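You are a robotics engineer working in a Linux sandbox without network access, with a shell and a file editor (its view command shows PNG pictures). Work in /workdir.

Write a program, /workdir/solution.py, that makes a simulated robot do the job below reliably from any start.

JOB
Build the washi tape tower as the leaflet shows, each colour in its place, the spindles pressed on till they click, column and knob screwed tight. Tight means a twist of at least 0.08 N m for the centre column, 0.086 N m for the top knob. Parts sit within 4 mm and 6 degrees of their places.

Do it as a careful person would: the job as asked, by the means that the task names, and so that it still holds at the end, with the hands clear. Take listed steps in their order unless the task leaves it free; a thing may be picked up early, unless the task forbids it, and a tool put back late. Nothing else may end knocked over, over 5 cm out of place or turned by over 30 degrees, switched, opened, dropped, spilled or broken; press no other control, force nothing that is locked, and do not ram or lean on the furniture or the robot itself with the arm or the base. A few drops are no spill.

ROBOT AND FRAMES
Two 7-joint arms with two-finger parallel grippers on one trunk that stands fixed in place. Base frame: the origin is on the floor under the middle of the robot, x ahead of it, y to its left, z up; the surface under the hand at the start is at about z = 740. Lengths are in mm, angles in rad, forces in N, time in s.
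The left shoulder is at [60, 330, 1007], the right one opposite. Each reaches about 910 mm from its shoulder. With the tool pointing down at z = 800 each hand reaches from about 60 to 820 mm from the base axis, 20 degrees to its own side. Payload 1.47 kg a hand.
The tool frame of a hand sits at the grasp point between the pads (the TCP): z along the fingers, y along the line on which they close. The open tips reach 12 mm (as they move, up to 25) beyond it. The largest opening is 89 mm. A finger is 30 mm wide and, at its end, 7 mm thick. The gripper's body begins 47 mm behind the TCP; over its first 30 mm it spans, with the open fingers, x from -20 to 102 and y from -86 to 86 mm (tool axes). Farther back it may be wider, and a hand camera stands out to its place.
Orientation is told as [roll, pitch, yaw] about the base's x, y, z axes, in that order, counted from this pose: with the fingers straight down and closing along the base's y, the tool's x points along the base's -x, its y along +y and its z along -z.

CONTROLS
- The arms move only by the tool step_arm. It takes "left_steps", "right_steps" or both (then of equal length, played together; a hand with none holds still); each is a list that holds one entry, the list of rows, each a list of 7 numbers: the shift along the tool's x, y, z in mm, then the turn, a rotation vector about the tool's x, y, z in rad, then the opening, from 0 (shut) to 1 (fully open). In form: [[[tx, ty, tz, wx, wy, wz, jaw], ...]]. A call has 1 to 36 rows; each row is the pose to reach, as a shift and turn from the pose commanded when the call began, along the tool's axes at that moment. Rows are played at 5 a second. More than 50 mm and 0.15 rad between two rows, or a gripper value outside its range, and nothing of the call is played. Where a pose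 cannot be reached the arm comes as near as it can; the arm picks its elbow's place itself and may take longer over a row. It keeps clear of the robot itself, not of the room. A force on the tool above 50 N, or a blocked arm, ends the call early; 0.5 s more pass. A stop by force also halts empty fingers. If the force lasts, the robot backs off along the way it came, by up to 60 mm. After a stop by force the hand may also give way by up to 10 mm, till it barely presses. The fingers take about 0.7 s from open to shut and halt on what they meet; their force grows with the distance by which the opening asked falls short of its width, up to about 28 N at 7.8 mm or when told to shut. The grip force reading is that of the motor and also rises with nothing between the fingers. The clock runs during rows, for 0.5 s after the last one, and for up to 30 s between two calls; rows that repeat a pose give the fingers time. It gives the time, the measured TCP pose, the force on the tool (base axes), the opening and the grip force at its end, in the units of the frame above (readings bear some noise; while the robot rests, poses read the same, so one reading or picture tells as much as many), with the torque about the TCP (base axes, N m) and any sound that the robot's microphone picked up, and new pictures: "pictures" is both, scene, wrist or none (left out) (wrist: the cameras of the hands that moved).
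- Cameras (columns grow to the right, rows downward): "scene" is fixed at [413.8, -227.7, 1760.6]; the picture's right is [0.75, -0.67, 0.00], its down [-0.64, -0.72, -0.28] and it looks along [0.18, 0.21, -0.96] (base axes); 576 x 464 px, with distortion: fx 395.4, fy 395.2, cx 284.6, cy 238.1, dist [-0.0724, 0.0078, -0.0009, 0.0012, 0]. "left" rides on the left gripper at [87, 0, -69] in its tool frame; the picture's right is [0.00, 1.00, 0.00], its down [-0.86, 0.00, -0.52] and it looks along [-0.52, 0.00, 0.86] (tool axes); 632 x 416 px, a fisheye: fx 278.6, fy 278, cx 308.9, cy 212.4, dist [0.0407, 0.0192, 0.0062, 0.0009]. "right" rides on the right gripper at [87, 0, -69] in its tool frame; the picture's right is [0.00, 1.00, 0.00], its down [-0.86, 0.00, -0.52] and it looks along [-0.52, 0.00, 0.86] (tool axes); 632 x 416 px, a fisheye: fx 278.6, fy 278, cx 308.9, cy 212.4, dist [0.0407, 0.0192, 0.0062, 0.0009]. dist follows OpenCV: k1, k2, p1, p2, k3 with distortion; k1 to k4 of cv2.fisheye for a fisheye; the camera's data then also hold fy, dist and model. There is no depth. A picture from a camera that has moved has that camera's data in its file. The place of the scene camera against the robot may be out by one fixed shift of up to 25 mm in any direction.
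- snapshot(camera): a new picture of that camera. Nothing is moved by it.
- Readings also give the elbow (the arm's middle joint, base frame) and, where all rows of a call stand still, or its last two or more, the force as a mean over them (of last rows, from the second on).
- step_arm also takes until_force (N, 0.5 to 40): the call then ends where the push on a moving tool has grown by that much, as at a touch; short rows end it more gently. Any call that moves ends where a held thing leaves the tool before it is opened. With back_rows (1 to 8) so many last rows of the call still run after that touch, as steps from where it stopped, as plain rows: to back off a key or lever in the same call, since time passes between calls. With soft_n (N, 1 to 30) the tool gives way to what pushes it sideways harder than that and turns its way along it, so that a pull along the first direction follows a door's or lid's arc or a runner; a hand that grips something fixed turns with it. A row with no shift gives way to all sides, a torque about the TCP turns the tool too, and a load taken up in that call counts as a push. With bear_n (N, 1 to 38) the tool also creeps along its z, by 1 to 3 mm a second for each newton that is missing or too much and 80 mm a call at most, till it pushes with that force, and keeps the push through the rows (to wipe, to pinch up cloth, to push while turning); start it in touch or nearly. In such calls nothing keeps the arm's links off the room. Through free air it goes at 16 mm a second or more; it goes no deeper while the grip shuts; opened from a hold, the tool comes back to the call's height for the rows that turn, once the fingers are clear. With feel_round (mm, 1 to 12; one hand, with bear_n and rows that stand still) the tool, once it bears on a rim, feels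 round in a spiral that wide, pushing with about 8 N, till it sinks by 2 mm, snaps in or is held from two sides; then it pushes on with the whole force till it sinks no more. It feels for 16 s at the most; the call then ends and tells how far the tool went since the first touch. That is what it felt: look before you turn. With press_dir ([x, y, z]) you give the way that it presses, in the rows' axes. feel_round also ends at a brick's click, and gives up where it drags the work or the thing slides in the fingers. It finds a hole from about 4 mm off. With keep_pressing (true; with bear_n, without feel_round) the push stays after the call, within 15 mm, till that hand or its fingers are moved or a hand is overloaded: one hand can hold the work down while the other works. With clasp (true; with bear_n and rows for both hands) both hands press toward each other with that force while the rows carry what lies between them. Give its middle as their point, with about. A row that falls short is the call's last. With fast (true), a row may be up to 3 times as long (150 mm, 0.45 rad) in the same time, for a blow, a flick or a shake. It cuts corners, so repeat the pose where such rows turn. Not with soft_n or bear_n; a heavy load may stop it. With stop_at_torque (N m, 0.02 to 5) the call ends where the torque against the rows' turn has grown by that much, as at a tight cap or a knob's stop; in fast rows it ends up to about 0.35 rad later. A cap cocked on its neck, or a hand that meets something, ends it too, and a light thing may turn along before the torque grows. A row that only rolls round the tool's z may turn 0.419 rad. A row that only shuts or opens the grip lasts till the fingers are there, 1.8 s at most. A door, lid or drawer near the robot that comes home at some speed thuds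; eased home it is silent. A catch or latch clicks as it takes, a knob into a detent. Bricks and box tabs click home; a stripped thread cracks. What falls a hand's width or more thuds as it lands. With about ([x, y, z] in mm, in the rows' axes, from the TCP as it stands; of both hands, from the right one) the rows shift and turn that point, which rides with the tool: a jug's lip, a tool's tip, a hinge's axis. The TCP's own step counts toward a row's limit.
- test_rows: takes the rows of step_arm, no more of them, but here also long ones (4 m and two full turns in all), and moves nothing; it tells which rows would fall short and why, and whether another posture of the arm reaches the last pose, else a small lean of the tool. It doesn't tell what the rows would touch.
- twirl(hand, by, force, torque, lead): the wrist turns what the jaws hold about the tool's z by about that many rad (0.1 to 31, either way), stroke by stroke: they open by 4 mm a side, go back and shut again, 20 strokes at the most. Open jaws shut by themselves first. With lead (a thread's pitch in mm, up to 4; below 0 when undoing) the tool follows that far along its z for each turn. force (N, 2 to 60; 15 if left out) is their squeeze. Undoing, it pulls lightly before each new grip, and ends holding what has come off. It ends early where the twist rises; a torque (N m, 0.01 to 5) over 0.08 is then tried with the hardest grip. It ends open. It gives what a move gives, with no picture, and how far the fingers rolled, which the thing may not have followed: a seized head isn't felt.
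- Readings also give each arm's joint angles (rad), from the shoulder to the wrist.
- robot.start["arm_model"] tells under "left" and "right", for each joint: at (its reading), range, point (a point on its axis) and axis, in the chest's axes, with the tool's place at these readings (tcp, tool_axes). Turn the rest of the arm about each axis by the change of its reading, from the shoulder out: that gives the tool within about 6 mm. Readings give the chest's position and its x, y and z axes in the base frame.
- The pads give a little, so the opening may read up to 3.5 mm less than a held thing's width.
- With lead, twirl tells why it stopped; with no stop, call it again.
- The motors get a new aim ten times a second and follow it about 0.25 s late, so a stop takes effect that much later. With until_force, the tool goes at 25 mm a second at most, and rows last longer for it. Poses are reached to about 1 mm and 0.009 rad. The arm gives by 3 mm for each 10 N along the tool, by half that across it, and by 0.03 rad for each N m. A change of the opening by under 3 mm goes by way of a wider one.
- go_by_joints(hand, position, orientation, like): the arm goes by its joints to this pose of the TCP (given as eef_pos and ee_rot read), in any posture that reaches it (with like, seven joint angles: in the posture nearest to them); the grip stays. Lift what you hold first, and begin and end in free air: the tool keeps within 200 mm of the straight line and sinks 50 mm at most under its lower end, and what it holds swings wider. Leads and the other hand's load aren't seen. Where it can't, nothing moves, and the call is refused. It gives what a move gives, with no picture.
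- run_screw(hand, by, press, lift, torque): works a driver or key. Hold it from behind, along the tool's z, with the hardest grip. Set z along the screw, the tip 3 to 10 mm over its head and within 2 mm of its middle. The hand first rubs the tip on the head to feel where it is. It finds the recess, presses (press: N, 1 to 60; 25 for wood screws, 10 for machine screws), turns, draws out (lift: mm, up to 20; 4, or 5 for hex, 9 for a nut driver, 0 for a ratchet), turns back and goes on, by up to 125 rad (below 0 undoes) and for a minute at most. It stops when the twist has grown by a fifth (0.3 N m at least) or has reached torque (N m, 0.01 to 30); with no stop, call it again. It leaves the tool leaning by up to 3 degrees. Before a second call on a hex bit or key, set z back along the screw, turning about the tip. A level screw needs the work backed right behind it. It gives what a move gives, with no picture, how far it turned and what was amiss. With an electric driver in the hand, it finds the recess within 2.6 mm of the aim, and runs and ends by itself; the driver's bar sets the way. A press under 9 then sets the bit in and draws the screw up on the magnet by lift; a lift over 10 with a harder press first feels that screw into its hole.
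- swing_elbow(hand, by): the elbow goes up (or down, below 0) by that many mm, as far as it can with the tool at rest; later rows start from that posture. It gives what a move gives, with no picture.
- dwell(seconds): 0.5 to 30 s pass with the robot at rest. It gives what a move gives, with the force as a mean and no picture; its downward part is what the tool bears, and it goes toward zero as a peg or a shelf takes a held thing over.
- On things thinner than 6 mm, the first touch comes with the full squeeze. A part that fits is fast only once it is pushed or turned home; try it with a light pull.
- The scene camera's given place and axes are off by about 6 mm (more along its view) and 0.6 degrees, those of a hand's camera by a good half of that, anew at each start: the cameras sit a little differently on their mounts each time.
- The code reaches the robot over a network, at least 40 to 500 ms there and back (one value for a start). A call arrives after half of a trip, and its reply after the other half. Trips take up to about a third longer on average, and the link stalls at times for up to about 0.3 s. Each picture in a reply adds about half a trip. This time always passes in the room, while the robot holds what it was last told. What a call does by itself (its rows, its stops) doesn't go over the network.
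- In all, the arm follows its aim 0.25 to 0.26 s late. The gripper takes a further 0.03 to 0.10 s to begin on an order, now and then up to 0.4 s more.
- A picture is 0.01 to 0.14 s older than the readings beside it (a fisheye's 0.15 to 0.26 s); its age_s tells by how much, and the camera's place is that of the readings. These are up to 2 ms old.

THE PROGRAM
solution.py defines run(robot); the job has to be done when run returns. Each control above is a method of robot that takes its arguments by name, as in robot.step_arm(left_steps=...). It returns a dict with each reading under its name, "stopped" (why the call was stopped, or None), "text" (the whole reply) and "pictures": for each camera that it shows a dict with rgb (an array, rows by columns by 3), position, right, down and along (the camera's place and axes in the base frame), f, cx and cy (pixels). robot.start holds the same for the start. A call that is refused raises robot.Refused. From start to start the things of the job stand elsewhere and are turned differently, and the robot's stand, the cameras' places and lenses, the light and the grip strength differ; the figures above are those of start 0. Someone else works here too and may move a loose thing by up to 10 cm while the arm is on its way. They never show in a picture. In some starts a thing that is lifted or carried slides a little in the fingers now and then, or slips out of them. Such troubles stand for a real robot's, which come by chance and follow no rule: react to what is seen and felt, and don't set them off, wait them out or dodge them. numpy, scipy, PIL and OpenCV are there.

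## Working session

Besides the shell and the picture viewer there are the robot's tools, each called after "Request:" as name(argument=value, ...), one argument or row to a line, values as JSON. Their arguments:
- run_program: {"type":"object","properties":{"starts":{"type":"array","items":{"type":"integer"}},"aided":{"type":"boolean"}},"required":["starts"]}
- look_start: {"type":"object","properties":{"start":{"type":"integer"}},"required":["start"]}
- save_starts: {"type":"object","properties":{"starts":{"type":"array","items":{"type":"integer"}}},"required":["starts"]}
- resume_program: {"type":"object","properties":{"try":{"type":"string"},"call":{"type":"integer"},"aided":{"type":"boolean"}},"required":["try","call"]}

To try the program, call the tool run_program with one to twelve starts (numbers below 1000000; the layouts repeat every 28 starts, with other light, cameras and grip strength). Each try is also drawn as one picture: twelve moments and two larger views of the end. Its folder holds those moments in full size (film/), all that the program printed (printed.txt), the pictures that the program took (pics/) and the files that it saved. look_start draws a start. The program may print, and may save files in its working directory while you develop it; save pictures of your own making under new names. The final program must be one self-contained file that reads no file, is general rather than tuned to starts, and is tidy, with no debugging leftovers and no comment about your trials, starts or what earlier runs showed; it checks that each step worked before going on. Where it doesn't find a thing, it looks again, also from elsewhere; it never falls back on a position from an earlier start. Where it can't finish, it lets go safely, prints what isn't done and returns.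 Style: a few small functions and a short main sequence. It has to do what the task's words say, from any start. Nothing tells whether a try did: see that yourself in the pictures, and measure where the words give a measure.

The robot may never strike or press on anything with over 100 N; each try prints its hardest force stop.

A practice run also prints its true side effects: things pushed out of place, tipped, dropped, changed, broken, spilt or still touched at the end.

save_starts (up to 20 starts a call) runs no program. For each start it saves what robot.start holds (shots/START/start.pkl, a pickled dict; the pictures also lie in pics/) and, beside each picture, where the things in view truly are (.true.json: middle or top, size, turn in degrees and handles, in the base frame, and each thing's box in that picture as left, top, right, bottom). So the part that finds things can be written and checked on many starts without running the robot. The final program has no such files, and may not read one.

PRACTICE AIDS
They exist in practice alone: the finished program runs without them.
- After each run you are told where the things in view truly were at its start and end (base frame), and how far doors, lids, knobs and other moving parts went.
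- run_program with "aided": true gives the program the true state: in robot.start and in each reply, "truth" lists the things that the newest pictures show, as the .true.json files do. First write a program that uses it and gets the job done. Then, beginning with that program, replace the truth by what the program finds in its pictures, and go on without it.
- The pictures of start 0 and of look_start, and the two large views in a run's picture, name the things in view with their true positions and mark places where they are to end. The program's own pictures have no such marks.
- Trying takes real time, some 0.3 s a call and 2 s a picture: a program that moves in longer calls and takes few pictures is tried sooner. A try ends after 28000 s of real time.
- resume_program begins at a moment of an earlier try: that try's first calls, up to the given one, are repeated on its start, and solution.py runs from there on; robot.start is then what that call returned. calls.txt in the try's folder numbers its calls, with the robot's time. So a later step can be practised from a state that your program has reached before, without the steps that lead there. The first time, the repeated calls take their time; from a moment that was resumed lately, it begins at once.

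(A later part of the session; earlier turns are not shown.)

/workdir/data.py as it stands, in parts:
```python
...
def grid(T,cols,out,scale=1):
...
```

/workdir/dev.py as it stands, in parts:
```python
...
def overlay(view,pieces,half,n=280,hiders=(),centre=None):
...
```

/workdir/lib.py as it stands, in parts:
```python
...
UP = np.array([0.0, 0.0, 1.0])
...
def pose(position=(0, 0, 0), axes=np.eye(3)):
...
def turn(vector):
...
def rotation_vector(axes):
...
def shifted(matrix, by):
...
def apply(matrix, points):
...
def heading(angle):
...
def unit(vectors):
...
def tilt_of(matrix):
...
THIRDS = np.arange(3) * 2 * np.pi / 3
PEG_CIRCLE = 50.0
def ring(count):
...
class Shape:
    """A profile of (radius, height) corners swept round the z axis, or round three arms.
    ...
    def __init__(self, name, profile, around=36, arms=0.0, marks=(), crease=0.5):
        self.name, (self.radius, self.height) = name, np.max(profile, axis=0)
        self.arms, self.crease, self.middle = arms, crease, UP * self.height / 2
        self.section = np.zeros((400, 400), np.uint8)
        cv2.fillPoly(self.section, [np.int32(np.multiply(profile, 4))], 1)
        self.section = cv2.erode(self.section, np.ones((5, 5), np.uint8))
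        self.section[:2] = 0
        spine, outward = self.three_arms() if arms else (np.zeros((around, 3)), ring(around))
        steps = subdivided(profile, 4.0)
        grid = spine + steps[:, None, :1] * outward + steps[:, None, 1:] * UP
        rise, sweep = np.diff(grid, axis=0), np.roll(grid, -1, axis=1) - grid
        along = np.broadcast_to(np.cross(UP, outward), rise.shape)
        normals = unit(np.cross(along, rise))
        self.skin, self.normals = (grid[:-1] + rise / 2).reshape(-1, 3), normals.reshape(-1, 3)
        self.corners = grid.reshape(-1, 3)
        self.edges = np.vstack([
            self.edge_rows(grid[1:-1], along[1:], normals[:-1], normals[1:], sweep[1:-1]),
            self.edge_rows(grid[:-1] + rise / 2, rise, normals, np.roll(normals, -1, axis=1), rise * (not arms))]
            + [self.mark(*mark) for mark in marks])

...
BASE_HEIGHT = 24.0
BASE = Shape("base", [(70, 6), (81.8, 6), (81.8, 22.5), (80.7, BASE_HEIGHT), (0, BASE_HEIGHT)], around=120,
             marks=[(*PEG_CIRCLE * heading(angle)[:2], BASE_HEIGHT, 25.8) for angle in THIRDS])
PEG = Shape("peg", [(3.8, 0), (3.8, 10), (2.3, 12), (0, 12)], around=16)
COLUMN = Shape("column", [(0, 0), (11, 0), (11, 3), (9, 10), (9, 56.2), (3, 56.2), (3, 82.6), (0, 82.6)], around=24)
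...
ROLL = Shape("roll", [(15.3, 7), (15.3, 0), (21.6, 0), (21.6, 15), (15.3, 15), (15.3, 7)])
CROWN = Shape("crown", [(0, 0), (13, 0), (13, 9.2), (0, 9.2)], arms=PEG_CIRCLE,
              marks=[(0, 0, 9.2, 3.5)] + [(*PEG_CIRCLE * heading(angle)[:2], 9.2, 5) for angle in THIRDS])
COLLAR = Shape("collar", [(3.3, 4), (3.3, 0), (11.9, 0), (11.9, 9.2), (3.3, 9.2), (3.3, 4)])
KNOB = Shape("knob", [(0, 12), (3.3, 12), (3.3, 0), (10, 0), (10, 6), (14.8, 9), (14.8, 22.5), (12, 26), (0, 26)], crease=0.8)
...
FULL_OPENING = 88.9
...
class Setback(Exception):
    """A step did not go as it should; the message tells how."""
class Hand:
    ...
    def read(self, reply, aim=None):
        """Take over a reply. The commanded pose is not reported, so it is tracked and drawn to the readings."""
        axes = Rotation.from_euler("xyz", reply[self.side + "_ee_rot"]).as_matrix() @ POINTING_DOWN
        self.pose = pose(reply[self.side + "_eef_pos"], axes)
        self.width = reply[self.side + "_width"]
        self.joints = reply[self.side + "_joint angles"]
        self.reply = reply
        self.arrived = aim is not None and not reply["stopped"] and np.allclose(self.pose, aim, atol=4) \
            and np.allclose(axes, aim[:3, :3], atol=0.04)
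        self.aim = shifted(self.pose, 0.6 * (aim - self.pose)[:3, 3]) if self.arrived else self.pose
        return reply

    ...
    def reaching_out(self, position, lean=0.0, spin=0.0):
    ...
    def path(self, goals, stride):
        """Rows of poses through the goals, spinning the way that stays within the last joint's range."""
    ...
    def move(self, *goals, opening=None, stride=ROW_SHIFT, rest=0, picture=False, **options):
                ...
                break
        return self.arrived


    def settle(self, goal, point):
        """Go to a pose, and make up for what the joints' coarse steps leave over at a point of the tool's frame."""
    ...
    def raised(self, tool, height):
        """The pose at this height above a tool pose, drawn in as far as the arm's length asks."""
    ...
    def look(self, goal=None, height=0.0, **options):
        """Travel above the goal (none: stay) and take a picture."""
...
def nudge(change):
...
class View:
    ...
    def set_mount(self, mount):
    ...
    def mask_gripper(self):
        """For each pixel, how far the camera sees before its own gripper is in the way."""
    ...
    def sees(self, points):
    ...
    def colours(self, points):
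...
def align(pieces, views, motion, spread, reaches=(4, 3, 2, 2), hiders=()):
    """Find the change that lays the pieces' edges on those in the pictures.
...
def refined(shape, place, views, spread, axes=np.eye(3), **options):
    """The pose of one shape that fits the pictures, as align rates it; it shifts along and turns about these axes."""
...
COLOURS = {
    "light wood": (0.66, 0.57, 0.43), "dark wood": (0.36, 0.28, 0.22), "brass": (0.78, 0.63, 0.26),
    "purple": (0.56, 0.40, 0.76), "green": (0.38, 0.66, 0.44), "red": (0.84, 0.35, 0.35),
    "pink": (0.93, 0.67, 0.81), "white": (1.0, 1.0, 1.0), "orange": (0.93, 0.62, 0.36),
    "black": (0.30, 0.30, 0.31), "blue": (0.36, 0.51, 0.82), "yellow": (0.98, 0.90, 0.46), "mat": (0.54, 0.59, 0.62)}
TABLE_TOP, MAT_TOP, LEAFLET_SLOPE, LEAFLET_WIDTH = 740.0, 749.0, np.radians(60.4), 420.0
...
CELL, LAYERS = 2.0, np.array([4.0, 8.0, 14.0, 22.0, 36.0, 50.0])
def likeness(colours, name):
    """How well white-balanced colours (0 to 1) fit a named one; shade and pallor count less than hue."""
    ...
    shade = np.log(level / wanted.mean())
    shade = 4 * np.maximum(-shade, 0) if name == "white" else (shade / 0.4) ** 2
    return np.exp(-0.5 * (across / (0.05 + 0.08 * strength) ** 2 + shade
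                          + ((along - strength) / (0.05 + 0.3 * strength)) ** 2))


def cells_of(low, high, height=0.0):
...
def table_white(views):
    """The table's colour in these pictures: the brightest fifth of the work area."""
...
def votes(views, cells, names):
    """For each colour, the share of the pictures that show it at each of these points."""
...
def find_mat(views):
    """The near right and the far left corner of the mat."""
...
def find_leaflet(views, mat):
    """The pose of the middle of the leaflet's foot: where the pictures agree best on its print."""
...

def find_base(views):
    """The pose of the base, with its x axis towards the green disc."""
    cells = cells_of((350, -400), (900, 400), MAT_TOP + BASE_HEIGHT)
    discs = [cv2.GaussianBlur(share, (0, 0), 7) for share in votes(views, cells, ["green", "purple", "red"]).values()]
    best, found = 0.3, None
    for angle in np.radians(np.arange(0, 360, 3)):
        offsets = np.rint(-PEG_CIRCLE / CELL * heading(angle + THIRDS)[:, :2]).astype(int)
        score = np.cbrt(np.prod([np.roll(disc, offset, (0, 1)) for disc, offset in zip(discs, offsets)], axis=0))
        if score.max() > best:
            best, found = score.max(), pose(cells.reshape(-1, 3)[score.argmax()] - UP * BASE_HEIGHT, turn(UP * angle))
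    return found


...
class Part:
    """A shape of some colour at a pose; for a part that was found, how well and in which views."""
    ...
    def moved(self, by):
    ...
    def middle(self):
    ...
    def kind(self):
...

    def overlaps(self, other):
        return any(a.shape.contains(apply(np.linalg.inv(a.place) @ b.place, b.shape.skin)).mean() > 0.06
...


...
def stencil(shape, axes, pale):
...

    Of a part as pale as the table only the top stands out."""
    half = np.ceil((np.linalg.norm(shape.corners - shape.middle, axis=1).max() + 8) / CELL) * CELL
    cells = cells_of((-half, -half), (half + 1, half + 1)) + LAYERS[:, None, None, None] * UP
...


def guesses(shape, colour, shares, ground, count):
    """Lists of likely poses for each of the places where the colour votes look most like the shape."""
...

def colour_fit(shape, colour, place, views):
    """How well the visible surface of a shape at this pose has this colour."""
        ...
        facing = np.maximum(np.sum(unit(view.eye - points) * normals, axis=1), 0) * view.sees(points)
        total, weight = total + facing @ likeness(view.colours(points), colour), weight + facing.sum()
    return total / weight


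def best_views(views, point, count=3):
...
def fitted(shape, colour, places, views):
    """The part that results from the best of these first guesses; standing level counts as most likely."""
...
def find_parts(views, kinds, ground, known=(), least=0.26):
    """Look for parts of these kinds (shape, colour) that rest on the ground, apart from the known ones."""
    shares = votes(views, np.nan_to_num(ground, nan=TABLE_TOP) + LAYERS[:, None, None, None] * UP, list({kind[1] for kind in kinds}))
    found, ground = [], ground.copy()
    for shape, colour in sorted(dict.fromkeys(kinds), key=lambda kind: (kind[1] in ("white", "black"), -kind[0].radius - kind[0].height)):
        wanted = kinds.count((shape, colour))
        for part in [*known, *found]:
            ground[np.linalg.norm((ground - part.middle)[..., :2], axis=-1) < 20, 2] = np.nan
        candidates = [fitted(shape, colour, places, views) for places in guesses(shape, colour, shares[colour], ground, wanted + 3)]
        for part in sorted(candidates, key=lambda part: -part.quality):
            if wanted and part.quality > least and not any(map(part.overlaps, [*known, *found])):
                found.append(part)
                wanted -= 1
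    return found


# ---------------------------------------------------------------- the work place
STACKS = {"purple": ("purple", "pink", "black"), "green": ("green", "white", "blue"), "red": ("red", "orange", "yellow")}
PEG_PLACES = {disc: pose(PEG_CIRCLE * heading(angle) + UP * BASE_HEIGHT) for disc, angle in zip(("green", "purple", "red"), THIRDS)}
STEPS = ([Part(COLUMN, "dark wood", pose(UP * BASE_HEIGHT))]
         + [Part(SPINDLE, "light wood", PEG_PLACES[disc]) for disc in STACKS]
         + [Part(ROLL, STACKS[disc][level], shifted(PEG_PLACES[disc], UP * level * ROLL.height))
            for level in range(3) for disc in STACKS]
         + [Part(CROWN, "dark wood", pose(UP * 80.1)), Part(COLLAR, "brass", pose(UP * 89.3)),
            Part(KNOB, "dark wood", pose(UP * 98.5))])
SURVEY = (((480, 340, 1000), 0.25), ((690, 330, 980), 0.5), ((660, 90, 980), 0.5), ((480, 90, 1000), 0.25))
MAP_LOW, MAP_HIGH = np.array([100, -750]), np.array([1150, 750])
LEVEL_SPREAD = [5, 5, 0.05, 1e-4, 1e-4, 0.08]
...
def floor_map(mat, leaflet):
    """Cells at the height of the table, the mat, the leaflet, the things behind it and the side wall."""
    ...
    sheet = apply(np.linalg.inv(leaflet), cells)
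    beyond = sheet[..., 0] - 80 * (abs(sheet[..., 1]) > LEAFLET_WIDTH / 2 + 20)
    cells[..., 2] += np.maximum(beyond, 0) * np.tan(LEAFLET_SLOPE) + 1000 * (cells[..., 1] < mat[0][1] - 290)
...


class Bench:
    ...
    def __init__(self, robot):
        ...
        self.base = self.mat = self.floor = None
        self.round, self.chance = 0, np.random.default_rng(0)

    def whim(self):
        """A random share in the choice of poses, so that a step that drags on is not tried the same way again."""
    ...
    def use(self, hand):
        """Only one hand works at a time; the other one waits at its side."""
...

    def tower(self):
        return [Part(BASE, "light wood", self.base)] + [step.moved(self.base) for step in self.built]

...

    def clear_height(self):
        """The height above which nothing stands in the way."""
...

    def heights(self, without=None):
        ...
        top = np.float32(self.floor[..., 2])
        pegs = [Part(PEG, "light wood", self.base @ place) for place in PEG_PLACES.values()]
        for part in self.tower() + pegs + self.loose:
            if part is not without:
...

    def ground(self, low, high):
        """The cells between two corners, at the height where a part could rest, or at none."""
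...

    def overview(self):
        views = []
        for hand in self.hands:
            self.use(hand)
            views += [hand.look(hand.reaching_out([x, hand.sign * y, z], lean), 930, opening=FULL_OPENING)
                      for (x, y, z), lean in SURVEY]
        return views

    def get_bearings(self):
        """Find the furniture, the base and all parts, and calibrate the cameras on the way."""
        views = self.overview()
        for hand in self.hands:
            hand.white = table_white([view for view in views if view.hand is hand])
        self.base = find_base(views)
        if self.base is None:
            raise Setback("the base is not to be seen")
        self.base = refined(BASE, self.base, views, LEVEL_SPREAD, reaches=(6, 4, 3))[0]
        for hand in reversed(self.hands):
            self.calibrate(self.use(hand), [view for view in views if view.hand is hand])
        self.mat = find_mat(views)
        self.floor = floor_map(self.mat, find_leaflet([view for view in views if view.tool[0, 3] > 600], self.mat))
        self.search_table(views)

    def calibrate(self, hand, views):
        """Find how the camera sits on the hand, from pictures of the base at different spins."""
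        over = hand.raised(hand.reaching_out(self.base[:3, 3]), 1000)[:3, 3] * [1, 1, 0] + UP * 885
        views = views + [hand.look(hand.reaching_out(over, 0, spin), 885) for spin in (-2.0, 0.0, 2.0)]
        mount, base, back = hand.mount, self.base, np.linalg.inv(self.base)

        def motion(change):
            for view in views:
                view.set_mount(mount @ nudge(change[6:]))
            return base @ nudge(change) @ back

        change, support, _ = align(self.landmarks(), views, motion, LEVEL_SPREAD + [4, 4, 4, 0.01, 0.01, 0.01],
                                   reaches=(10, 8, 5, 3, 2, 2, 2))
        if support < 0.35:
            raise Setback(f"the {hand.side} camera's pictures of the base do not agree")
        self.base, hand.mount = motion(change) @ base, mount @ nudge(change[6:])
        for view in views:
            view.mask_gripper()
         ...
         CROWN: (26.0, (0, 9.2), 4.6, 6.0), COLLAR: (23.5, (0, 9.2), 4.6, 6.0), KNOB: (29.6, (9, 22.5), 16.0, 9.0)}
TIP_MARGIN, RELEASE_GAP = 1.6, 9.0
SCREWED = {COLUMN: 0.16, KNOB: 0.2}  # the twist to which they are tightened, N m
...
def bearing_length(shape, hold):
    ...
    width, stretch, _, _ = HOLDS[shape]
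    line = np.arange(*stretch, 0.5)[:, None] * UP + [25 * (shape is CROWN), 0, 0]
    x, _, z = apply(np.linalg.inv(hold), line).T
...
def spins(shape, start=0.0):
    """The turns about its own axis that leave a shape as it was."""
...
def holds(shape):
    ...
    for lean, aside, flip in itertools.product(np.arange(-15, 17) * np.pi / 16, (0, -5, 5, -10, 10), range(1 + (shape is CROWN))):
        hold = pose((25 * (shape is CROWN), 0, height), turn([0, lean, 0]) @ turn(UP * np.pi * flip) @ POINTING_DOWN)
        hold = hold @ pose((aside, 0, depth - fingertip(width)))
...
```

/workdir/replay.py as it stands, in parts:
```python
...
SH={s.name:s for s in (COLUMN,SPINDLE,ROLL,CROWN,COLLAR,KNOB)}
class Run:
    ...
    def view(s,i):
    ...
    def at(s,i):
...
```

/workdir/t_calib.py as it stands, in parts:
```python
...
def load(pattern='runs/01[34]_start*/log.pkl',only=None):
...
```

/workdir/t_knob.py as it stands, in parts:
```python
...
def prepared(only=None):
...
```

View /workdir/view/t1.png

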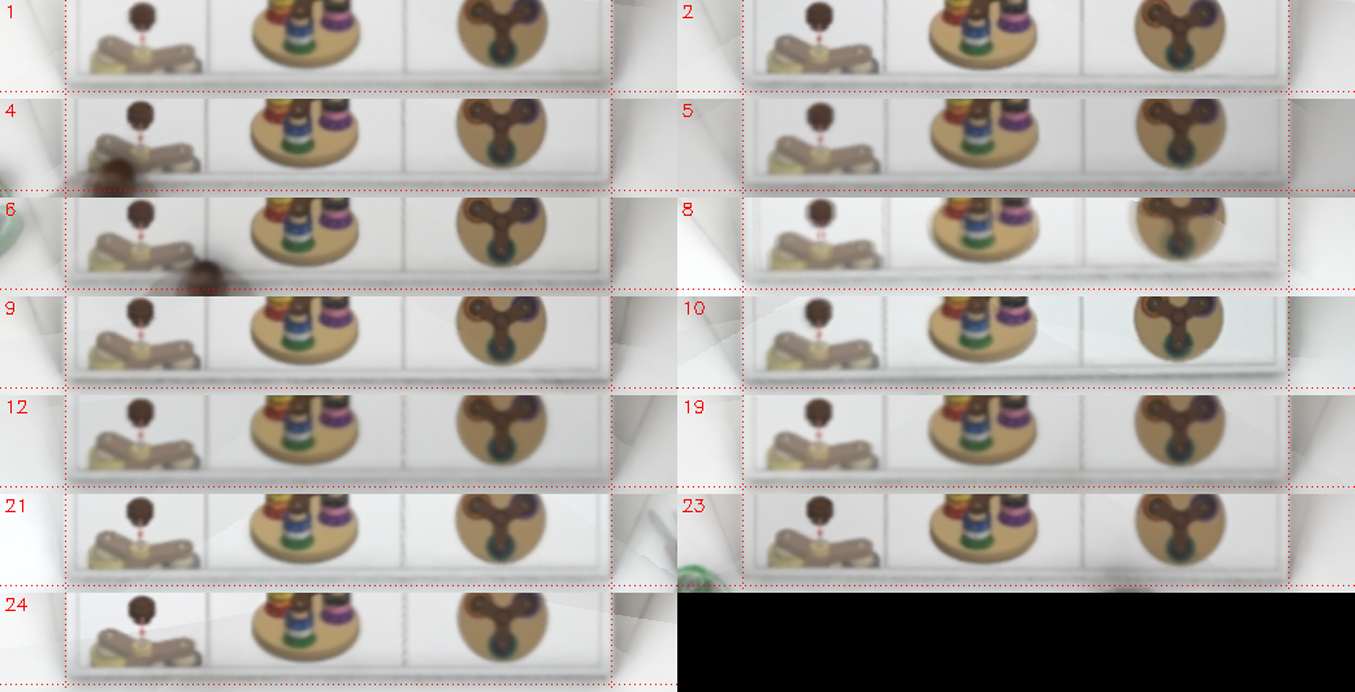

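```bash
cd /workdir && python - <<'P'
from replay import *
r=Run('019_start3'); b=r.at(30); I=[]
col=[p for p in b.loose if p.shape is COLUMN][0]
for rng in (range(8),range(14,22),range(22,30)):
    V=[r.view(i) for i in rng]; G=b.ground(MAP_LOW,MAP_HIGH)
    shares=votes(V,np.nan_to_num(G,nan=TABLE_TOP)+LAYERS[:,None,None,None]*UP,['dark wood'])['dark wood']
    for places in guesses(COLUMN,'dark wood',shares,G,6):
        c=fitted(COLUMN,'dark wood',places,V); print(rng,apply(places[0],COLUMN.middle).round(),c.middle.round(1),round(np.degrees(tilt_of(c.place))),round(c.quality,2))
    I+=[overlay(v,[col.piece],60,200) for v in best_views(V,col.middle)]
grid(I,6,'view/t2.png')
P
```

```text
range(0, 8) [ 622. -380.  781.] [ 621.  -385.6  780.3] 3 0.15
range(0, 8) [ 622. -394.  781.] [ 621.7 -386.8  780.1] 2 0.15
range(0, 8) [ 712. -214.  790.] [ 706.1 -211.4  756. ] 101 0.17
range(0, 8) [ 718. -226.  790.] [ 726.5 -230.3  757.9] 90 0.14
range(0, 8) [ 708. -292.  781.] [ 705.5 -287.2  751.9] 86 0.18
range(0, 8) [ 720. -266.  790.] [ 725.2 -268.3  757.2] 88 0.2
range(14, 22) [ 622. -380.  781.] [ 621.7 -377.5  780.9] 2 0.15
range(14, 22) [ 622. -396.  781.] [ 620.8 -390.8  782.6] 3 0.11
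range(14, 22) [ 712. -214.  790.] [ 705.6 -210.8  757. ] 98 0.15
range(14, 22) [ 718. -226.  790.] [ 725.1 -230.2  758.1] 93 0.16
range(14, 22) [ 708. -292.  781.] [ 707.3 -300.   781.6] 2 0.12
range(14, 22) [ 722. -266.  790.] [ 725.4 -267.6  757.6] 90 0.2
range(22, 30) [ 622. -380.  781.] [ 621.2 -385.5  780.9] 3 0.13
range(22, 30) [ 622. -396.  781.] [ 618.6 -398.7  750.4] 92 0.08
range(22, 30) [ 712. -214.  790.] [ 711.  -207.4  757.3] 95 0.14
range(22, 30) [ 600. -202.  790.] [ 600.7 -200.6  790.3] 0 0.45
range(22, 30) [ 718. -226.  790.] [ 722.2 -230.6  761.6] 81 0.17
range(22, 30) [ 708. -292.  781.] [ 707.4 -290.3  751.4] 95 0.18
```

View /workdir/view/t2.png

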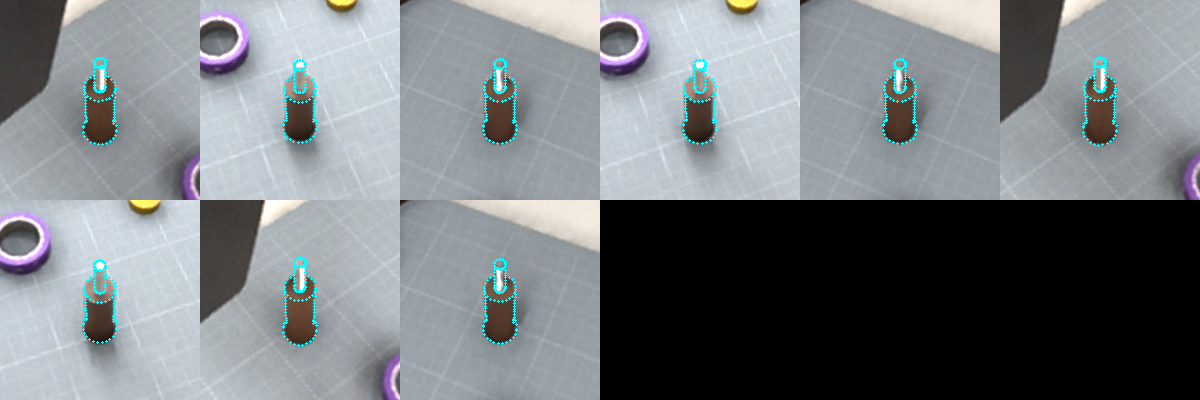

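```bash
cd /workdir && python - <<'P'
from replay import *
for name,i in (('019_start3',30),('019_start1',14),('019_start9',14),('019_start0',14)):
  r=Run(name); b=r.at(i)
  V=[r.view(i) for i in range(8)]
  for col in [p for p in b.loose if p.shape in (COLUMN,KNOB,CROWN)]:
    print(name,col.name,col.middle.round())
    for v in V:
        P=apply(col.place,np.array([[0,0,z] for z in {COLUMN:(14,22,36,50),KNOB:(14,22),CROWN:(9,)}[col.shape]])+[25*(col.shape is CROWN),0,0])
        if v.sees(P).all() and col.shape is COLUMN: print('   ',v.hand.side,np.linalg.norm(v.eye-P[0]).round(),v.colours(P).round(2).tolist()[1::2],likeness(v.colours(P),'dark wood').round(2))
    print('  fit',colour_fit(*col.kind,col.place,best_views(V,col.middle)).round(2))
P
```

```text
019_start3 column [ 601. -201.  790.]
    left 426.0 [[0.2800000011920929, 0.1899999976158142, 0.15000000596046448], [0.4099999964237213, 0.33000001311302185, 0.28999999165534973]] [0.48 0.47 0.53 0.69]
    right 359.0 [[0.20999999344348907, 0.1599999964237213, 0.12999999523162842], [0.33000001311302185, 0.2800000011920929, 0.27000001072883606]] [0.28 0.36 0.41 0.4 ]
    right 356.0 [[0.23999999463558197, 0.1599999964237213, 0.11999999731779099], [0.36000001430511475, 0.30000001192092896, 0.27000001072883606]] [0.26 0.28 0.38 0.6 ]
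    right 363.0 [[0.3400000035762787, 0.23999999463558197, 0.1899999976158142], [0.6100000143051147, 0.550000011920929, 0.5400000214576721]] [0.78 0.78 0.82 0.05]
  fit 0.38
019_start3 knob [ 623. -384.  752.]
  fit 0.72
019_start3 crown [ 732. -250.  754.]
  fit 0.48
019_start1 column [ 779. -239.  790.]
    left 452.0 [[0.3400000035762787, 0.23000000417232513, 0.1599999964237213], [0.3499999940395355, 0.25999999046325684, 0.1899999976158142]] [0.58 0.48 0.56 0.82]
    right 340.0 [[0.27000001072883606, 0.2199999988079071, 0.1899999976158142], [0.4300000071525574, 0.4000000059604645, 0.3799999952316284]] [0.66 0.71 0.56 0.15]
    right 368.0 [[0.44999998807907104, 0.3199999928474426, 0.23999999463558197], [0.6000000238418579, 0.5099999904632568, 0.47999998927116394]] [0.75 0.72 0.74 0.13]
    right 446.0 [[0.3799999952316284, 0.27000001072883606, 0.20000000298023224], [0.4099999964237213, 0.30000001192092896, 0.23000000417232513]] [0.81 0.78 0.73 0.86]
  fit 0.55
019_start1 knob [480. -92. 762.]
  fit 0.57
019_start1 crown [ 679. -236.  754.]
  fit 0.41
019_start9 column [ 674. -231.  790.]
    left 447.0 [[0.3199999928474426, 0.23000000417232513, 0.17000000178813934], [0.4099999964237213, 0.30000001192092896, 0.25]] [0.7  0.72 0.74 0.86]
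    right 365.0 [[0.3100000023841858, 0.23000000417232513, 0.18000000715255737], [0.38999998569488525, 0.33000001311302185, 0.30000001192092896]] [0.75 0.87 0.86 0.53]
    right 336.0 [[0.25999999046325684, 0.20999999344348907, 0.18000000715255737], [0.4699999988079071, 0.4300000071525574, 0.4099999964237213]] [0.6  0.65 0.34 0.18]
    right 387.0 [[0.3100000023841858, 0.23000000417232513, 0.17000000178813934], [0.4300000071525574, 0.3400000035762787, 0.2800000011920929]] [0.66 0.79 0.78 0.8 ]
  fit 0.53
019_start9 knob [ 665. -335.  753.]
  fit 0.57
019_start9 crown [ 767. -215.  754.]
  fit 0.44
019_start0 column [ 476. -210.  790.]
    left 483.0 [[0.30000001192092896, 0.20999999344348907, 0.1599999964237213], [0.3700000047683716, 0.27000001072883606, 0.20999999344348907]] [0.68 0.67 0.72 0.87]
    left 426.0 [[0.28999999165534973, 0.20000000298023224, 0.15000000596046448], [0.3700000047683716, 0.27000001072883606, 0.20999999344348907]] [0.5  0.54 0.58 0.92]
    right 362.0 [[0.28999999165534973, 0.2199999988079071, 0.18000000715255737], [0.5299999713897705, 0.4399999976158142, 0.4000000059604645]] [0.73 0.81 0.93 0.32]
    right 372.0 [[0.33000001311302185, 0.23999999463558197, 0.1899999976158142], [0.46000000834465027, 0.3700000047683716, 0.33000001311302185]] [0.84 0.89 0.87 0.58]
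  fit 0.54
019_start0 knob [ 621. -428.  753.]
  fit 0.73
019_start0 crown [ 697. -201.  754.]
  fit 0.4
```

```bash
cd /workdir && cat > t_colours.py <<'P'
from t_knob import *
from replay import Run, SH
from collections import defaultdict
D=defaultdict(list)
def add(tag,p,v):
    shape=p.shape; coloured=(np.hypot(*shape.skin[:, :2].T) > {ROLL: 18, COLUMN: 5}.get(shape, 0))
    pts,n=apply(p.place,shape.skin[coloured]),shape.normals[coloured]@p.place[:3,:3].T
    f=np.maximum(np.sum(unit(v.eye-pts)*n,1),0)*v.sees(pts)
    if f.sum()>3: D[p.colour,shape.name,tag].append(v.colours(pts)[np.random.choice(len(f),60,p=f/f.sum())])
for s,L,H,T,p,V,mat,lf in prepared():
    for n,c,pl,q in pickle.load(open(f'view/loose{s}.pkl','rb')):
        part=Part(SH[n],c,pl)
        for v in best_views(V,part.middle): add('far',part,v)
for name in sorted(glob.glob('runs/019_*')):
    r=Run(name[5:])
    for i,l in enumerate(r.L):
        if l['load']: add('held',Part(SH[l['load'][0]],l['load'][1],l['tool']@l['load'][2]),r.view(i))
        elif i+1<len(r.L) and r.L[i+1]['load']:
            ps=[Part(SH[n],c,p) for n,c,p in l['loose']]
            add('near',min(ps,key=lambda p:np.linalg.norm(p.middle-l['tool'][:3,3])),r.view(i))
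pickle.dump(dict(D),open('view/colours.pkl','wb'))
P
python t_colours.py; python - <<'P'
import sys; sys.path.insert(0,'/workdir')
from lib import *; import pickle
np.set_printoptions(suppress=True,linewidth=200,precision=2)
D=pickle.load(open('/workdir/view/colours.pkl','rb'))
for k in sorted(D):
    C=np.array(D[k]); fit=likeness(C,k[0]).mean(1); c=C.reshape(-1,3); lev=c.mean(1); w=np.array(COLOURS[k[0]]); wt=w/w.mean()-1; t=c/lev[:,None]-1
    print(f'{k[0]:10s} {k[1]:7s} {k[2]:4s} n{len(C):3d} fit',np.percentile(fit,[0,50]),'med',np.median(c,0),'shade',np.percentile(np.log(lev/w.mean()),[10,50,90]),'along',np.percentile(t@unit(wt),[10,50,90]),round(np.linalg.norm(wt),2))
P
```

```text
black      roll    far  n 39 fit [0.33 0.58] med [0.34 0.35 0.35] shade [-0.39  0.14  0.48] along [-0.03  0.02  0.07] 0.03
black      roll    held n  8 fit [0.09 0.19] med [0.18 0.17 0.17] shade [-1.46 -0.54 -0.01] along [-0.23 -0.01  0.05] 0.03
black      roll    near n  5 fit [0.37 0.67] med [0.27 0.28 0.29] shade [-0.39 -0.08  0.36] along [-0.01  0.04  0.07] 0.03
blue       roll    far  n 39 fit [0.46 0.7 ] med [0.38 0.51 0.78] shade [-0.55 -0.02  0.19] along [0.32 0.52 0.62] 0.59
blue       roll    held n  4 fit [0.22 0.35] med [0.21 0.3  0.48] shade [-1.1  -0.52 -0.27] along [0.32 0.62 0.74] 0.59
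blue       roll    near n  4 fit [0.57 0.71] med [0.3  0.43 0.67] shade [-0.56 -0.18  0.01] along [0.33 0.6  0.68] 0.59
brass      collar  far  n 39 fit [0.01 0.62] med [0.72 0.59 0.29] shade [-0.55 -0.04  0.4 ] along [0.31 0.64 0.77] 0.68
brass      collar  held n  3 fit [0.15 0.19] med [0.41 0.32 0.1 ] shade [-1.7  -0.69 -0.54] along [0.75 0.82 1.22] 0.68
brass      collar  near n  3 fit [0.42 0.77] med [0.62 0.5  0.2 ] shade [-0.53 -0.23 -0.08] along [0.53 0.69 0.77] 0.68
dark wood  column  far  n 39 fit [0.24 0.56] med [0.34 0.27 0.22] shade [-0.38 -0.03  0.43] along [0.07 0.3  0.44] 0.35
dark wood  column  held n  8 fit [0.13 0.22] med [0.22 0.15 0.11] shade [-1.91 -0.56 -0.12] along [0.28 0.48 0.68] 0.35
dark wood  column  near n  7 fit [0.45 0.67] med [0.32 0.24 0.2 ] shade [-0.47 -0.13  0.28] along [0.09 0.34 0.42] 0.35
dark wood  crown   far  n 39 fit [0.13 0.59] med [0.43 0.34 0.28] shade [-0.33  0.2   0.53] along [0.1  0.28 0.42] 0.35
dark wood  crown   held n 17 fit [0.36 0.52] med [0.39 0.29 0.24] shade [-0.91  0.07  0.48] along [0.12 0.34 0.46] 0.35
dark wood  crown   near n 17 fit [0.39 0.53] med [0.46 0.36 0.31] shade [-0.03  0.28  0.5 ] along [0.05 0.27 0.36] 0.35
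dark wood  knob    far  n 39 fit [0.21 0.62] med [0.38 0.3  0.26] shade [-0.26  0.09  0.44] along [0.13 0.27 0.41] 0.35
dark wood  knob    held n  7 fit [0.14 0.22] med [0.23 0.18 0.15] shade [-1.76 -0.43  0.27] along [0.12 0.38 0.57] 0.35
dark wood  knob    near n  6 fit [0.51 0.63] med [0.34 0.27 0.23] shade [-0.34 -0.03  0.3 ] along [0.2  0.27 0.38] 0.35
green      roll    far  n 38 fit [0.33 0.6 ] med [0.38 0.61 0.44] shade [-0.5  -0.03  0.23] along [0.16 0.33 0.5 ] 0.42
green      roll    held n  4 fit [0.15 0.21] med [0.22 0.4  0.24] shade [-1.14 -0.55 -0.12] along [0.2  0.44 0.62] 0.42
green      roll    near n  4 fit [0.47 0.78] med [0.37 0.62 0.42] shade [-0.48 -0.07  0.15] along [0.19 0.4  0.46] 0.42
light wood spindle far  n117 fit [0.55 0.77] med [0.73 0.63 0.49] shade [-0.22  0.11  0.36] along [0.18 0.28 0.35] 0.3
light wood spindle held n 14 fit [0.21 0.33] med [0.39 0.33 0.24] shade [-1.48 -0.54 -0.02] along [0.23 0.37 0.52] 0.3
light wood spindle near n 14 fit [0.66 0.81] med [0.71 0.61 0.46] shade [-0.25  0.07  0.29] along [0.21 0.3  0.36] 0.3
orange     roll    far  n 38 fit [0.34 0.63] med [0.91 0.61 0.4 ] shade [-0.62  0.01  0.18] along [0.3  0.56 0.73] 0.63
orange     roll    held n  4 fit [0.3  0.36] med [0.63 0.39 0.23] shade [-0.77 -0.43 -0.16] along [0.44 0.63 0.99] 0.63
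orange     roll    near n  4 fit [0.55 0.69] med [0.87 0.56 0.34] shade [-0.76 -0.07  0.01] along [0.45 0.61 0.75] 0.63
pink       roll    far  n 39 fit [0.48 0.73] med [0.88 0.64 0.76] shade [-0.57 -0.06  0.14] along [0.16 0.23 0.31] 0.23
pink       roll    held n  4 fit [0.06 0.13] med [0.55 0.35 0.41] shade [-1.15 -0.6  -0.37] along [0.25 0.33 0.38] 0.23
pink       roll    near n  4 fit [0.68 0.76] med [0.87 0.6  0.73] shade [-0.48 -0.09  0.06] along [0.21 0.26 0.3 ] 0.23
purple     roll    far  n 39 fit [0.41 0.66] med [0.53 0.41 0.68] shade [-0.49 -0.06  0.14] along [0.2  0.36 0.43] 0.44
purple     roll    held n  4 fit [0.15 0.21] med [0.32 0.23 0.4 ] shade [-1.32 -0.59 -0.28] along [0.21 0.4  0.52] 0.44
purple     roll    near n  4 fit [0.71 0.76] med [0.47 0.34 0.64] shade [-0.46 -0.17  0.01] along [0.27 0.44 0.49] 0.44
red        roll    far  n 39 fit [0.31 0.56] med [0.78 0.39 0.39] shade [-0.55  0.02  0.21] along [0.32 0.6  0.79] 0.78
red        roll    held n  4 fit [0.19 0.27] med [0.48 0.2  0.19] shade [-0.91 -0.53 -0.25] along [0.39 0.79 1.1 ] 0.78
red        roll    near n  4 fit [0.67 0.74] med [0.76 0.35 0.34] shade [-0.28 -0.04  0.08] along [0.41 0.7  0.82] 0.78
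white      roll    far  n 39 fit [0.37 0.64] med [0.94 0.95 0.96] shade [-0.64 -0.05  0.09] along [0. 0. 0.] 0.0
white      roll    held n  4 fit [0.2  0.27] med [0.63 0.61 0.59] shade [-1.06 -0.49 -0.26] along [0. 0. 0.] 0.0
white      roll    near n  4 fit [0.68 0.71] med [0.96 0.97 0.99] shade [-0.6  -0.03  0.05] along [0. 0. 0.] 0.0
yellow     roll    far  n 39 fit [0.47 0.63] med [0.95 0.89 0.49] shade [-0.66 -0.    0.15] along [0.28 0.45 0.63] 0.51
yellow     roll    held n  3 fit [0.16 0.17] med [0.56 0.48 0.18] shade [-1.62 -0.64 -0.35] along [0.48 0.75 0.89] 0.51
yellow     roll    near n  3 fit [0.64 0.76] med [0.95 0.87 0.41] shade [-0.73 -0.04  0.06] along [0.32 0.56 0.62] 0.51
```

```bash
cd /workdir && python - <<'P'
def sub(f,*pairs):
    s=open(f).read()
    for a,b in pairs:
        assert s.count(a)==1,(f,a,s.count(a)); s=s.replace(a,b)
    open(f,'w').write(s)
def between(f,a,b):
    s=open(f).read(); return s[s.index(a):s.index(b) if b else None]

sub('src/15_shapes.py',
 ('PEG = Shape(', '''PEG_PLACES = {disc: pose(PEG_CIRCLE * heading(angle) + UP * BASE_HEIGHT)
              for disc, angle in zip(("green", "purple", "red"), THIRDS)}
PEG = Shape('''))
sub('src/20_hand.py',
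 (between('src/20_hand.py','        self.arrived = aim is not None','        return reply'),
  '''        miss = np.zeros(3) if aim is None else (aim - self.pose)[:3, 3]
        self.arrived = (aim is not None and not reply["stopped"] and np.allclose(axes, aim[:3, :3], atol=0.04)
                        and np.linalg.norm(miss) < 4 + 0.02 * np.linalg.norm((aim - self.aim)[:3, 3]))
        self.aim = shifted(self.pose, 0.6 * self.arrived * miss / max(np.linalg.norm(miss), 1))
'''),
 ('        return self.arrived\n\n\n    def settle','        return self.arrived\n\n    def settle'))
sub('src/40_find.py',
 ('"dark wood": (0.36, 0.28, 0.22)','"dark wood": (0.37, 0.28, 0.22)'),
 ('''    shade = 4 * np.maximum(-shade, 0) if name == "white" else (shade / 0.4) ** 2
''','''    shade = np.maximum(shade, shade / 2) if name == "dark wood" else shade
    shade = 4 * np.maximum(-shade, 0) if name == "white" else (shade / 0.4) ** 2
'''),
 (between('src/40_find.py','def find_base',None),'''def find_base(views):
    """The likeliest pose of the base, from its wooden rim, with its x axis towards the green disc."""
    cells = cells_of((350, -400), (900, 400), MAT_TOP + BASE_HEIGHT)
    beyond = np.linalg.norm(cells_of((-96, -96), (97, 97)), axis=-1) - BASE.radius
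    rim, around = abs(beyond + 5) < 4, abs(beyond - 8) < 4
    score = cv2.filter2D(votes(views, cells, ["light wood"])["light wood"], -1, rim / rim.sum() - around / around.sum())
    middle = cells.reshape(-1, 3)[score.argmax()] - UP * BASE_HEIGHT
    places = [pose(middle, turn(UP * angle)) for angle in np.radians(np.arange(0, 360, 2))]
    discs = [votes(views, np.array([apply(place @ peg, 21 * ring(24)) for place in places]), [disc])[disc].mean(axis=1)
             for disc, peg in PEG_PLACES.items()]
    return places[np.argmax(ndimage.gaussian_filter1d(np.sum(discs, axis=0), 2, mode="wrap"))]
'''))
sub('src/45_parts.py',
 ('def colour_fit(shape, colour, place, views):','def colour_fit(shape, colour, place, views, light=1.0):'),
 ('likeness(view.colours(points), colour)','likeness(view.colours(points) / light, colour)'),
 (between('src/45_parts.py','    found, ground = [], ground.copy()',None),'''    found, ground = [], ground.copy()
    for shape, colour in sorted(dict.fromkeys(kinds), key=lambda kind: (kind[1] in ("white", "black"), -kind[0].reach)):
        wanted = kinds.count((shape, colour))
        for part in [*known, *found]:
            ground[part.covers(ground), 2] = np.nan
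        candidates = [fitted(shape, colour, places, views)
                      for places in guesses(shape, colour, shares[colour], ground, wanted + 3)]
        for part in sorted(candidates, key=lambda part: -part.quality):
            if wanted and part.quality > least and not any(map(part.overlaps, [*known, *found])):
                found.append(part)
                wanted -= 1
    return found
'''),
 ('''    def overlaps(self, other):''','''    def covers(self, points):
        """Which points of the ground lie too near for another part's middle."""
        cores = apply(self.place, self.shape.middle + np.arange(-0, self.shape.arms + 1, 10)[:, None, None] * heading(THIRDS))
        return np.any([np.linalg.norm((points - core)[..., :2], axis=-1) < 20
                       for core in np.unique(cores.reshape(-1, 3), axis=0)], axis=0)

    def overlaps(self, other):'''.replace('-0,','0,')),
 ('np.ceil((np.linalg.norm(shape.corners - shape.middle, axis=1).max() + 8) / CELL) * CELL','np.ceil((shape.reach + 8) / CELL) * CELL'))
sub('src/15_shapes.py',
 ('''        self.corners = grid.reshape(-1, 3)
''','''        self.corners = grid.reshape(-1, 3)
        self.reach = np.linalg.norm(self.corners - self.middle, axis=1).max()
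'''))
sub('src/50_bench.py',
 (between('src/50_bench.py','PEG_PLACES = {','STEPS = '),''),
 ('LEAFLET_WIDTH / 2 + 20','LEAFLET_WIDTH / 2 + 4'),
 ('''        self.round, self.chance = 0, np.random.default_rng(0)
''','''        self.round, self.chance = 0, np.random.default_rng(0)
        self.survey_spins = itertools.cycle((0.0, 0.55, -0.55))
'''),
 (between('src/50_bench.py','    def tower(self):','    def clear_height'),'''    def tower(self, base=None):
        base = self.base if base is None else base
        return [Part(BASE, "light wood", base)] + [step.moved(base) for step in self.built + PEGS]

    def missing(self):
        """The kinds of the parts that are still needed and whose places are not known."""
        kinds = [step.kind for step in STEPS if step not in self.built]
        for part in self.loose + [hand.load for hand in self.hands if hand.load]:
            kinds.remove(part.kind)
        return kinds

'''),
 ('SURVEY = ','PEGS = [Part(PEG, "light wood", place) for place in PEG_PLACES.values()]\nSURVEY = '),
 ('''        pegs = [Part(PEG, "light wood", self.base @ place) for place in PEG_PLACES.values()]
        for part in self.tower() + pegs + self.loose:''','''        for part in self.tower() + self.loose:'''),
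 (between('src/50_bench.py','    def overview(self):',None),'''    def overview(self):
        """Pictures of the whole table, from other places than the last time."""
        views, spin = [], next(self.survey_spins)
        for hand in self.hands:
            self.use(hand)
            views += [hand.look(hand.reaching_out([x, hand.sign * y - 50 * spin, z], lean, spin), 930, opening=FULL_OPENING)
                      for (x, y, z), lean in SURVEY]
        return views

    def get_bearings(self):
        """Find the furniture, the base and all parts, and calibrate the cameras on the way."""
        views = self.overview()
        for hand in self.hands:
            hand.white = table_white([view for view in views if view.hand is hand])
        self.base = refined(BASE, find_base(views), views, LEVEL_SPREAD, reaches=(8, 6, 4, 3))[0]
        for hand in reversed(self.hands):
            self.calibrate(self.use(hand), [view for view in views if view.hand is hand])
        self.mat = find_mat(views)
        self.floor = floor_map(self.mat, find_leaflet([view for view in views if view.tool[0, 3] > 600], self.mat))
        self.search_table(views)

    def calibrate(self, hand, views):
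        """Find how the camera sits on the hand, from pictures of the base at different spins."""
        over = hand.raised(hand.reaching_out(self.base[:3, 3]), 1000)[:3, 3] * [1, 1, 0] + UP * 885
        views = views + [hand.look(hand.reaching_out(over, 0, spin), 885) for spin in (-2.0, 0.0, 2.0)]
        mount, base, back = hand.mount, self.base, np.linalg.inv(self.base)

        def motion(change):
            for view in views:
                view.set_mount(mount @ nudge(change[6:]))
            return base @ nudge(change) @ back

        change, support, _ = align([part.piece for part in self.tower()], views, motion,
                                   LEVEL_SPREAD + [4, 4, 4, 0.01, 0.01, 0.01], reaches=(10, 8, 5, 3, 2, 2, 2))
        if support < 0.5:
            raise Setback(f"the {hand.side} camera's pictures of the base do not agree")
        self.base, hand.mount = motion(change) @ base, mount @ nudge(change[6:])
        for view in views:
            view.mask_gripper()

    def tower_at(self, base, views, hiders=()):
        """Whether the pictures show the tower at about this pose; if so, its pose is measured anew."""
        tower, back = self.tower(base), np.linalg.inv(base)
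        firm = [part.piece for part in tower if part.shape not in (ROLL, COLLAR)]
        hiders = [*hiders, *(part.piece for part in tower + self.loose if part.shape in (ROLL, COLLAR))]
        change, support, _ = align(firm, views, lambda change: base @ nudge(change) @ back, LEVEL_SPREAD,
                                   reaches=(8, 5, 3, 2, 2), hiders=hiders)
        if support > 0.35:
            self.base = base @ nudge(change)
        return support > 0.35

    def search_table(self, views=None):
        if not views:
            views = self.overview()
            self.follow_tower(views)
        self.loose = []
        self.loose = find_parts(views, self.missing(), self.ground(MAP_LOW, MAP_HIGH), self.tower())

    def follow_tower(self, views):
        return self.tower_at(self.base, views) or self.tower_at(find_base(views), views)

    def search_near(self, hand, point):
        """Look from three sides at what lies round a point; returns the pictures."""
        over = hand.raised(hand.reaching_out(point, 0.2), 960)[:3, 3]
        views = [hand.look(hand.reaching_out(over, 0.2, spin), 930, opening=None if hand.load else FULL_OPENING)
                 for spin in np.array([-1.2, 0.0, 1.2]) + 2 * self.whim()]
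        if np.linalg.norm((point - self.base[:3, 3])[:2]) < 180:
            self.follow_tower(views)
        self.loose = [part for part in self.loose if np.abs(part.middle - point)[:2].max() > 130]
        self.loose += find_parts(views, self.missing(), self.ground(point[:2] - 170, point[:2] + 170),
                                 self.tower() + self.loose, 0.39)
        return views

    def still_there(self, part, view):
        """Check a part against a close picture and measure its pose anew."""
        level = tilt_of(part.place) < 0.02
        hiders = [other.piece for other in self.tower() + self.loose
                  if other is not part and np.linalg.norm(other.middle - part.middle) < 150]
        spread = [2, 2, 0.1, 1e-4, 1e-4, 0.05] if level else [2, 2, 1, 0.04, 0.04, 0.05]
        place, support, _ = refined(part.shape, part.place, [view], spread, reaches=(5, 3, 2, 2), hiders=hiders)
        part.quality = support * np.sqrt(colour_fit(*part.kind, place, [view]))
        if not level and np.linalg.norm((place - part.place)[:3, 3]) < 3:
            place = refined(part.shape, place, [view, view, *part.views], spread, reaches=(3, 2), hiders=hiders)[0]
        part.place = place
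        return part.quality > 0.28

    def on_seat(self, step, view):
        """Whether a picture shows the step's part at its place on the tower."""
        part = step.moved(self.base)
        return self.still_there(part, view) and np.linalg.norm(part.middle - step.moved(self.base).middle) < 3
'''))
sub('src/60_plan.py',
 ('[25 * (shape is CROWN), 0, 0]','[CROWN_GRIP * (shape is CROWN), 0, 0]'),
 ('pose((25 * (shape is CROWN), 0, height)','pose((CROWN_GRIP * (shape is CROWN), 0, height)'),
 ('TIP_MARGIN, RELEASE_GAP = 1.6, 9.0','TIP_MARGIN, RELEASE_GAP, CROWN_GRIP = 1.6, 9.0, 29.0'))
P
./build.sh; cat > t_base.py <<'P'
from t_knob import *
from replay import Run
for s,L,H,T,p,V,mat,lf in prepared():
    q=find_base(V); d=np.linalg.inv(p)@q; print(s,d[:2,3].round(1),np.degrees(rotation_vector(d[:3,:3])[2]).round(),end=' | ')
print()
import lib
RATE=[]; _a=lib.align
def al(*a,**k): r=_a(*a,**k); RATE.append(r[1]); return r
lib.align=al
for name in ('019_start1','019_start3','019_start9'):
    r=Run(name)
    for i,l in list(enumerate(r.L))[::2]:
        if l['load'] and np.linalg.norm((l['tool']-l['base'])[:2,3])<70:
            b=r.at(i); v=r.view(i); p=b.base; q=find_base([v]); d=np.linalg.inv(p)@q; hid=[b.active.load.moved(v.tool).piece]
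            RATE.clear(); b.tower_at(p,[v],hid); good=b.base; ok=b.tower_at(q,[v],hid); e=np.linalg.norm((b.base-good)[:3,3]); bad=[]
            for k,off in enumerate((7,12,18,30,50,80)):
                b.base=p; b.tower_at(shifted(p,off*heading(i+k*1.0)),[v],hid)
                if np.linalg.norm((b.base-good)[:3,3])<1 and RATE[-1]>.35: RATE[-1]*=-1
            print(name[4:],l['built'],d[:2,3].round(1),np.degrees(rotation_vector(d[:3,:3])[2]).round(),ok,e.round(1),np.round(RATE,2))
P
python t_base.py
```

```text
1 [-0.  -0.7] -0.0 | 2 [-1.6  0.2] 0.0 | 4 [-0.  1.] -0.0 | 5 [-0.  -0.8] 0.0 | 6 [-0.   1.3] -0.0 | 8 [ 0.1 -0.4] -0.0 | 9 [0.1 1.5] -0.0 | 10 [ 2.2 -1.4] 1.0 | 12 [-0.1 -0.5] -0.0 | 19 [ 0.1 -0.2] -1.0 | 21 [-0.3  1. ] -0.0 | 23 [ 0.  -0.4] 0.0 | 24 [0.3 1.1] -0.0 | 
start1 10 [-0. -1.] -92.0 True 0.1 [0.7  0.36 0.14 0.16 0.13 0.14 0.13 0.13]
start1 10 [-2.  1.] -2.0 True 0.1 [0.6  0.58 0.17 0.17 0.15 0.13 0.12 0.12]
start1 11 [ 0.2 -1. ] -0.0 True 0.1 [0.65 0.65 0.24 0.21 0.13 0.15 0.14 0.1 ]
start1 12 [-1.3 -0.3] 0.0 True 0.1 [0.63 0.62 0.2  0.15 0.19 0.16 0.14 0.12]
start1 13 [ 0.2 -0.9] -2.0 True 0.1 [0.48 0.49 0.14 0.14 0.15 0.12 0.1  0.09]
start1 14 [-2.1  0.9] -0.0 True 0.1 [0.6  0.59 0.22 0.16 0.17 0.12 0.11 0.1 ]
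start1 15 [-1.3  0.9] 0.0 True 0.1 [0.56 0.55 0.21 0.17 0.16 0.14 0.11 0.14]
start3 0 [-2.3 -1. ] -0.0 True 0.0 [ 0.85  0.85 -0.85  0.1   0.1   0.1   0.1   0.11]
start3 1 [-2.2  1. ] -0.0 True 0.0 [0.73 0.73 0.15 0.16 0.12 0.1  0.15 0.16]
start3 2 [ 1.3 -0.5] 0.0 True 0.0 [ 0.61  0.61 -0.61  0.12  0.12  0.11  0.11  0.15]
start3 3 [-0.6 -0.8] 0.0 True 0.0 [0.87 0.86 0.15 0.12 0.11 0.1  0.09 0.11]
start3 4 [-0.6  1.3] 0.0 True 0.0 [0.71 0.71 0.16 0.18 0.13 0.19 0.16 0.14]
start3 5 [-0.7 -0.7] 0.0 True 0.0 [0.79 0.78 0.12 0.16 0.11 0.11 0.1  0.08]
start3 6 [-0.5  1.1] 0.0 True 0.0 [0.76 0.76 0.15 0.12 0.11 0.11 0.08 0.1 ]
start3 7 [-2.8  1.3] -2.0 True 0.0 [0.51 0.5  0.17 0.15 0.13 0.14 0.13 0.1 ]
start3 8 [-0.6 -0.8] 0.0 True 0.1 [0.62 0.63 0.17 0.14 0.12 0.11 0.12 0.09]
start3 9 [-0.5  1.7] 2.0 True 0.0 [0.71 0.7  0.15 0.17 0.11 0.1  0.11 0.11]
start3 10 [-2.8  1.4] 0.0 True 0.0 [0.53 0.52 0.13 0.14 0.14 0.14 0.12 0.14]
start3 11 [-0.9  1.5] -2.0 True 0.0 [0.69 0.68 0.16 0.16 0.16 0.13 0.13 0.09]
start3 12 [-2.9 -0.7] 0.0 True 0.0 [0.59 0.58 0.2  0.14 0.15 0.13 0.11 0.08]
start3 13 [-0.6 -0.8] 2.0 True 0.0 [0.55 0.56 0.17 0.14 0.17 0.14 0.18 0.11]
start3 14 [-0.  -0.8] 2.0 True 0.0 [0.71 0.7  0.17 0.15 0.17 0.15 0.11 0.13]
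start3 15 [-2.5 -0.5] 0.0 True 0.0 [0.67 0.68 0.23 0.2  0.18 0.15 0.11 0.12]
```

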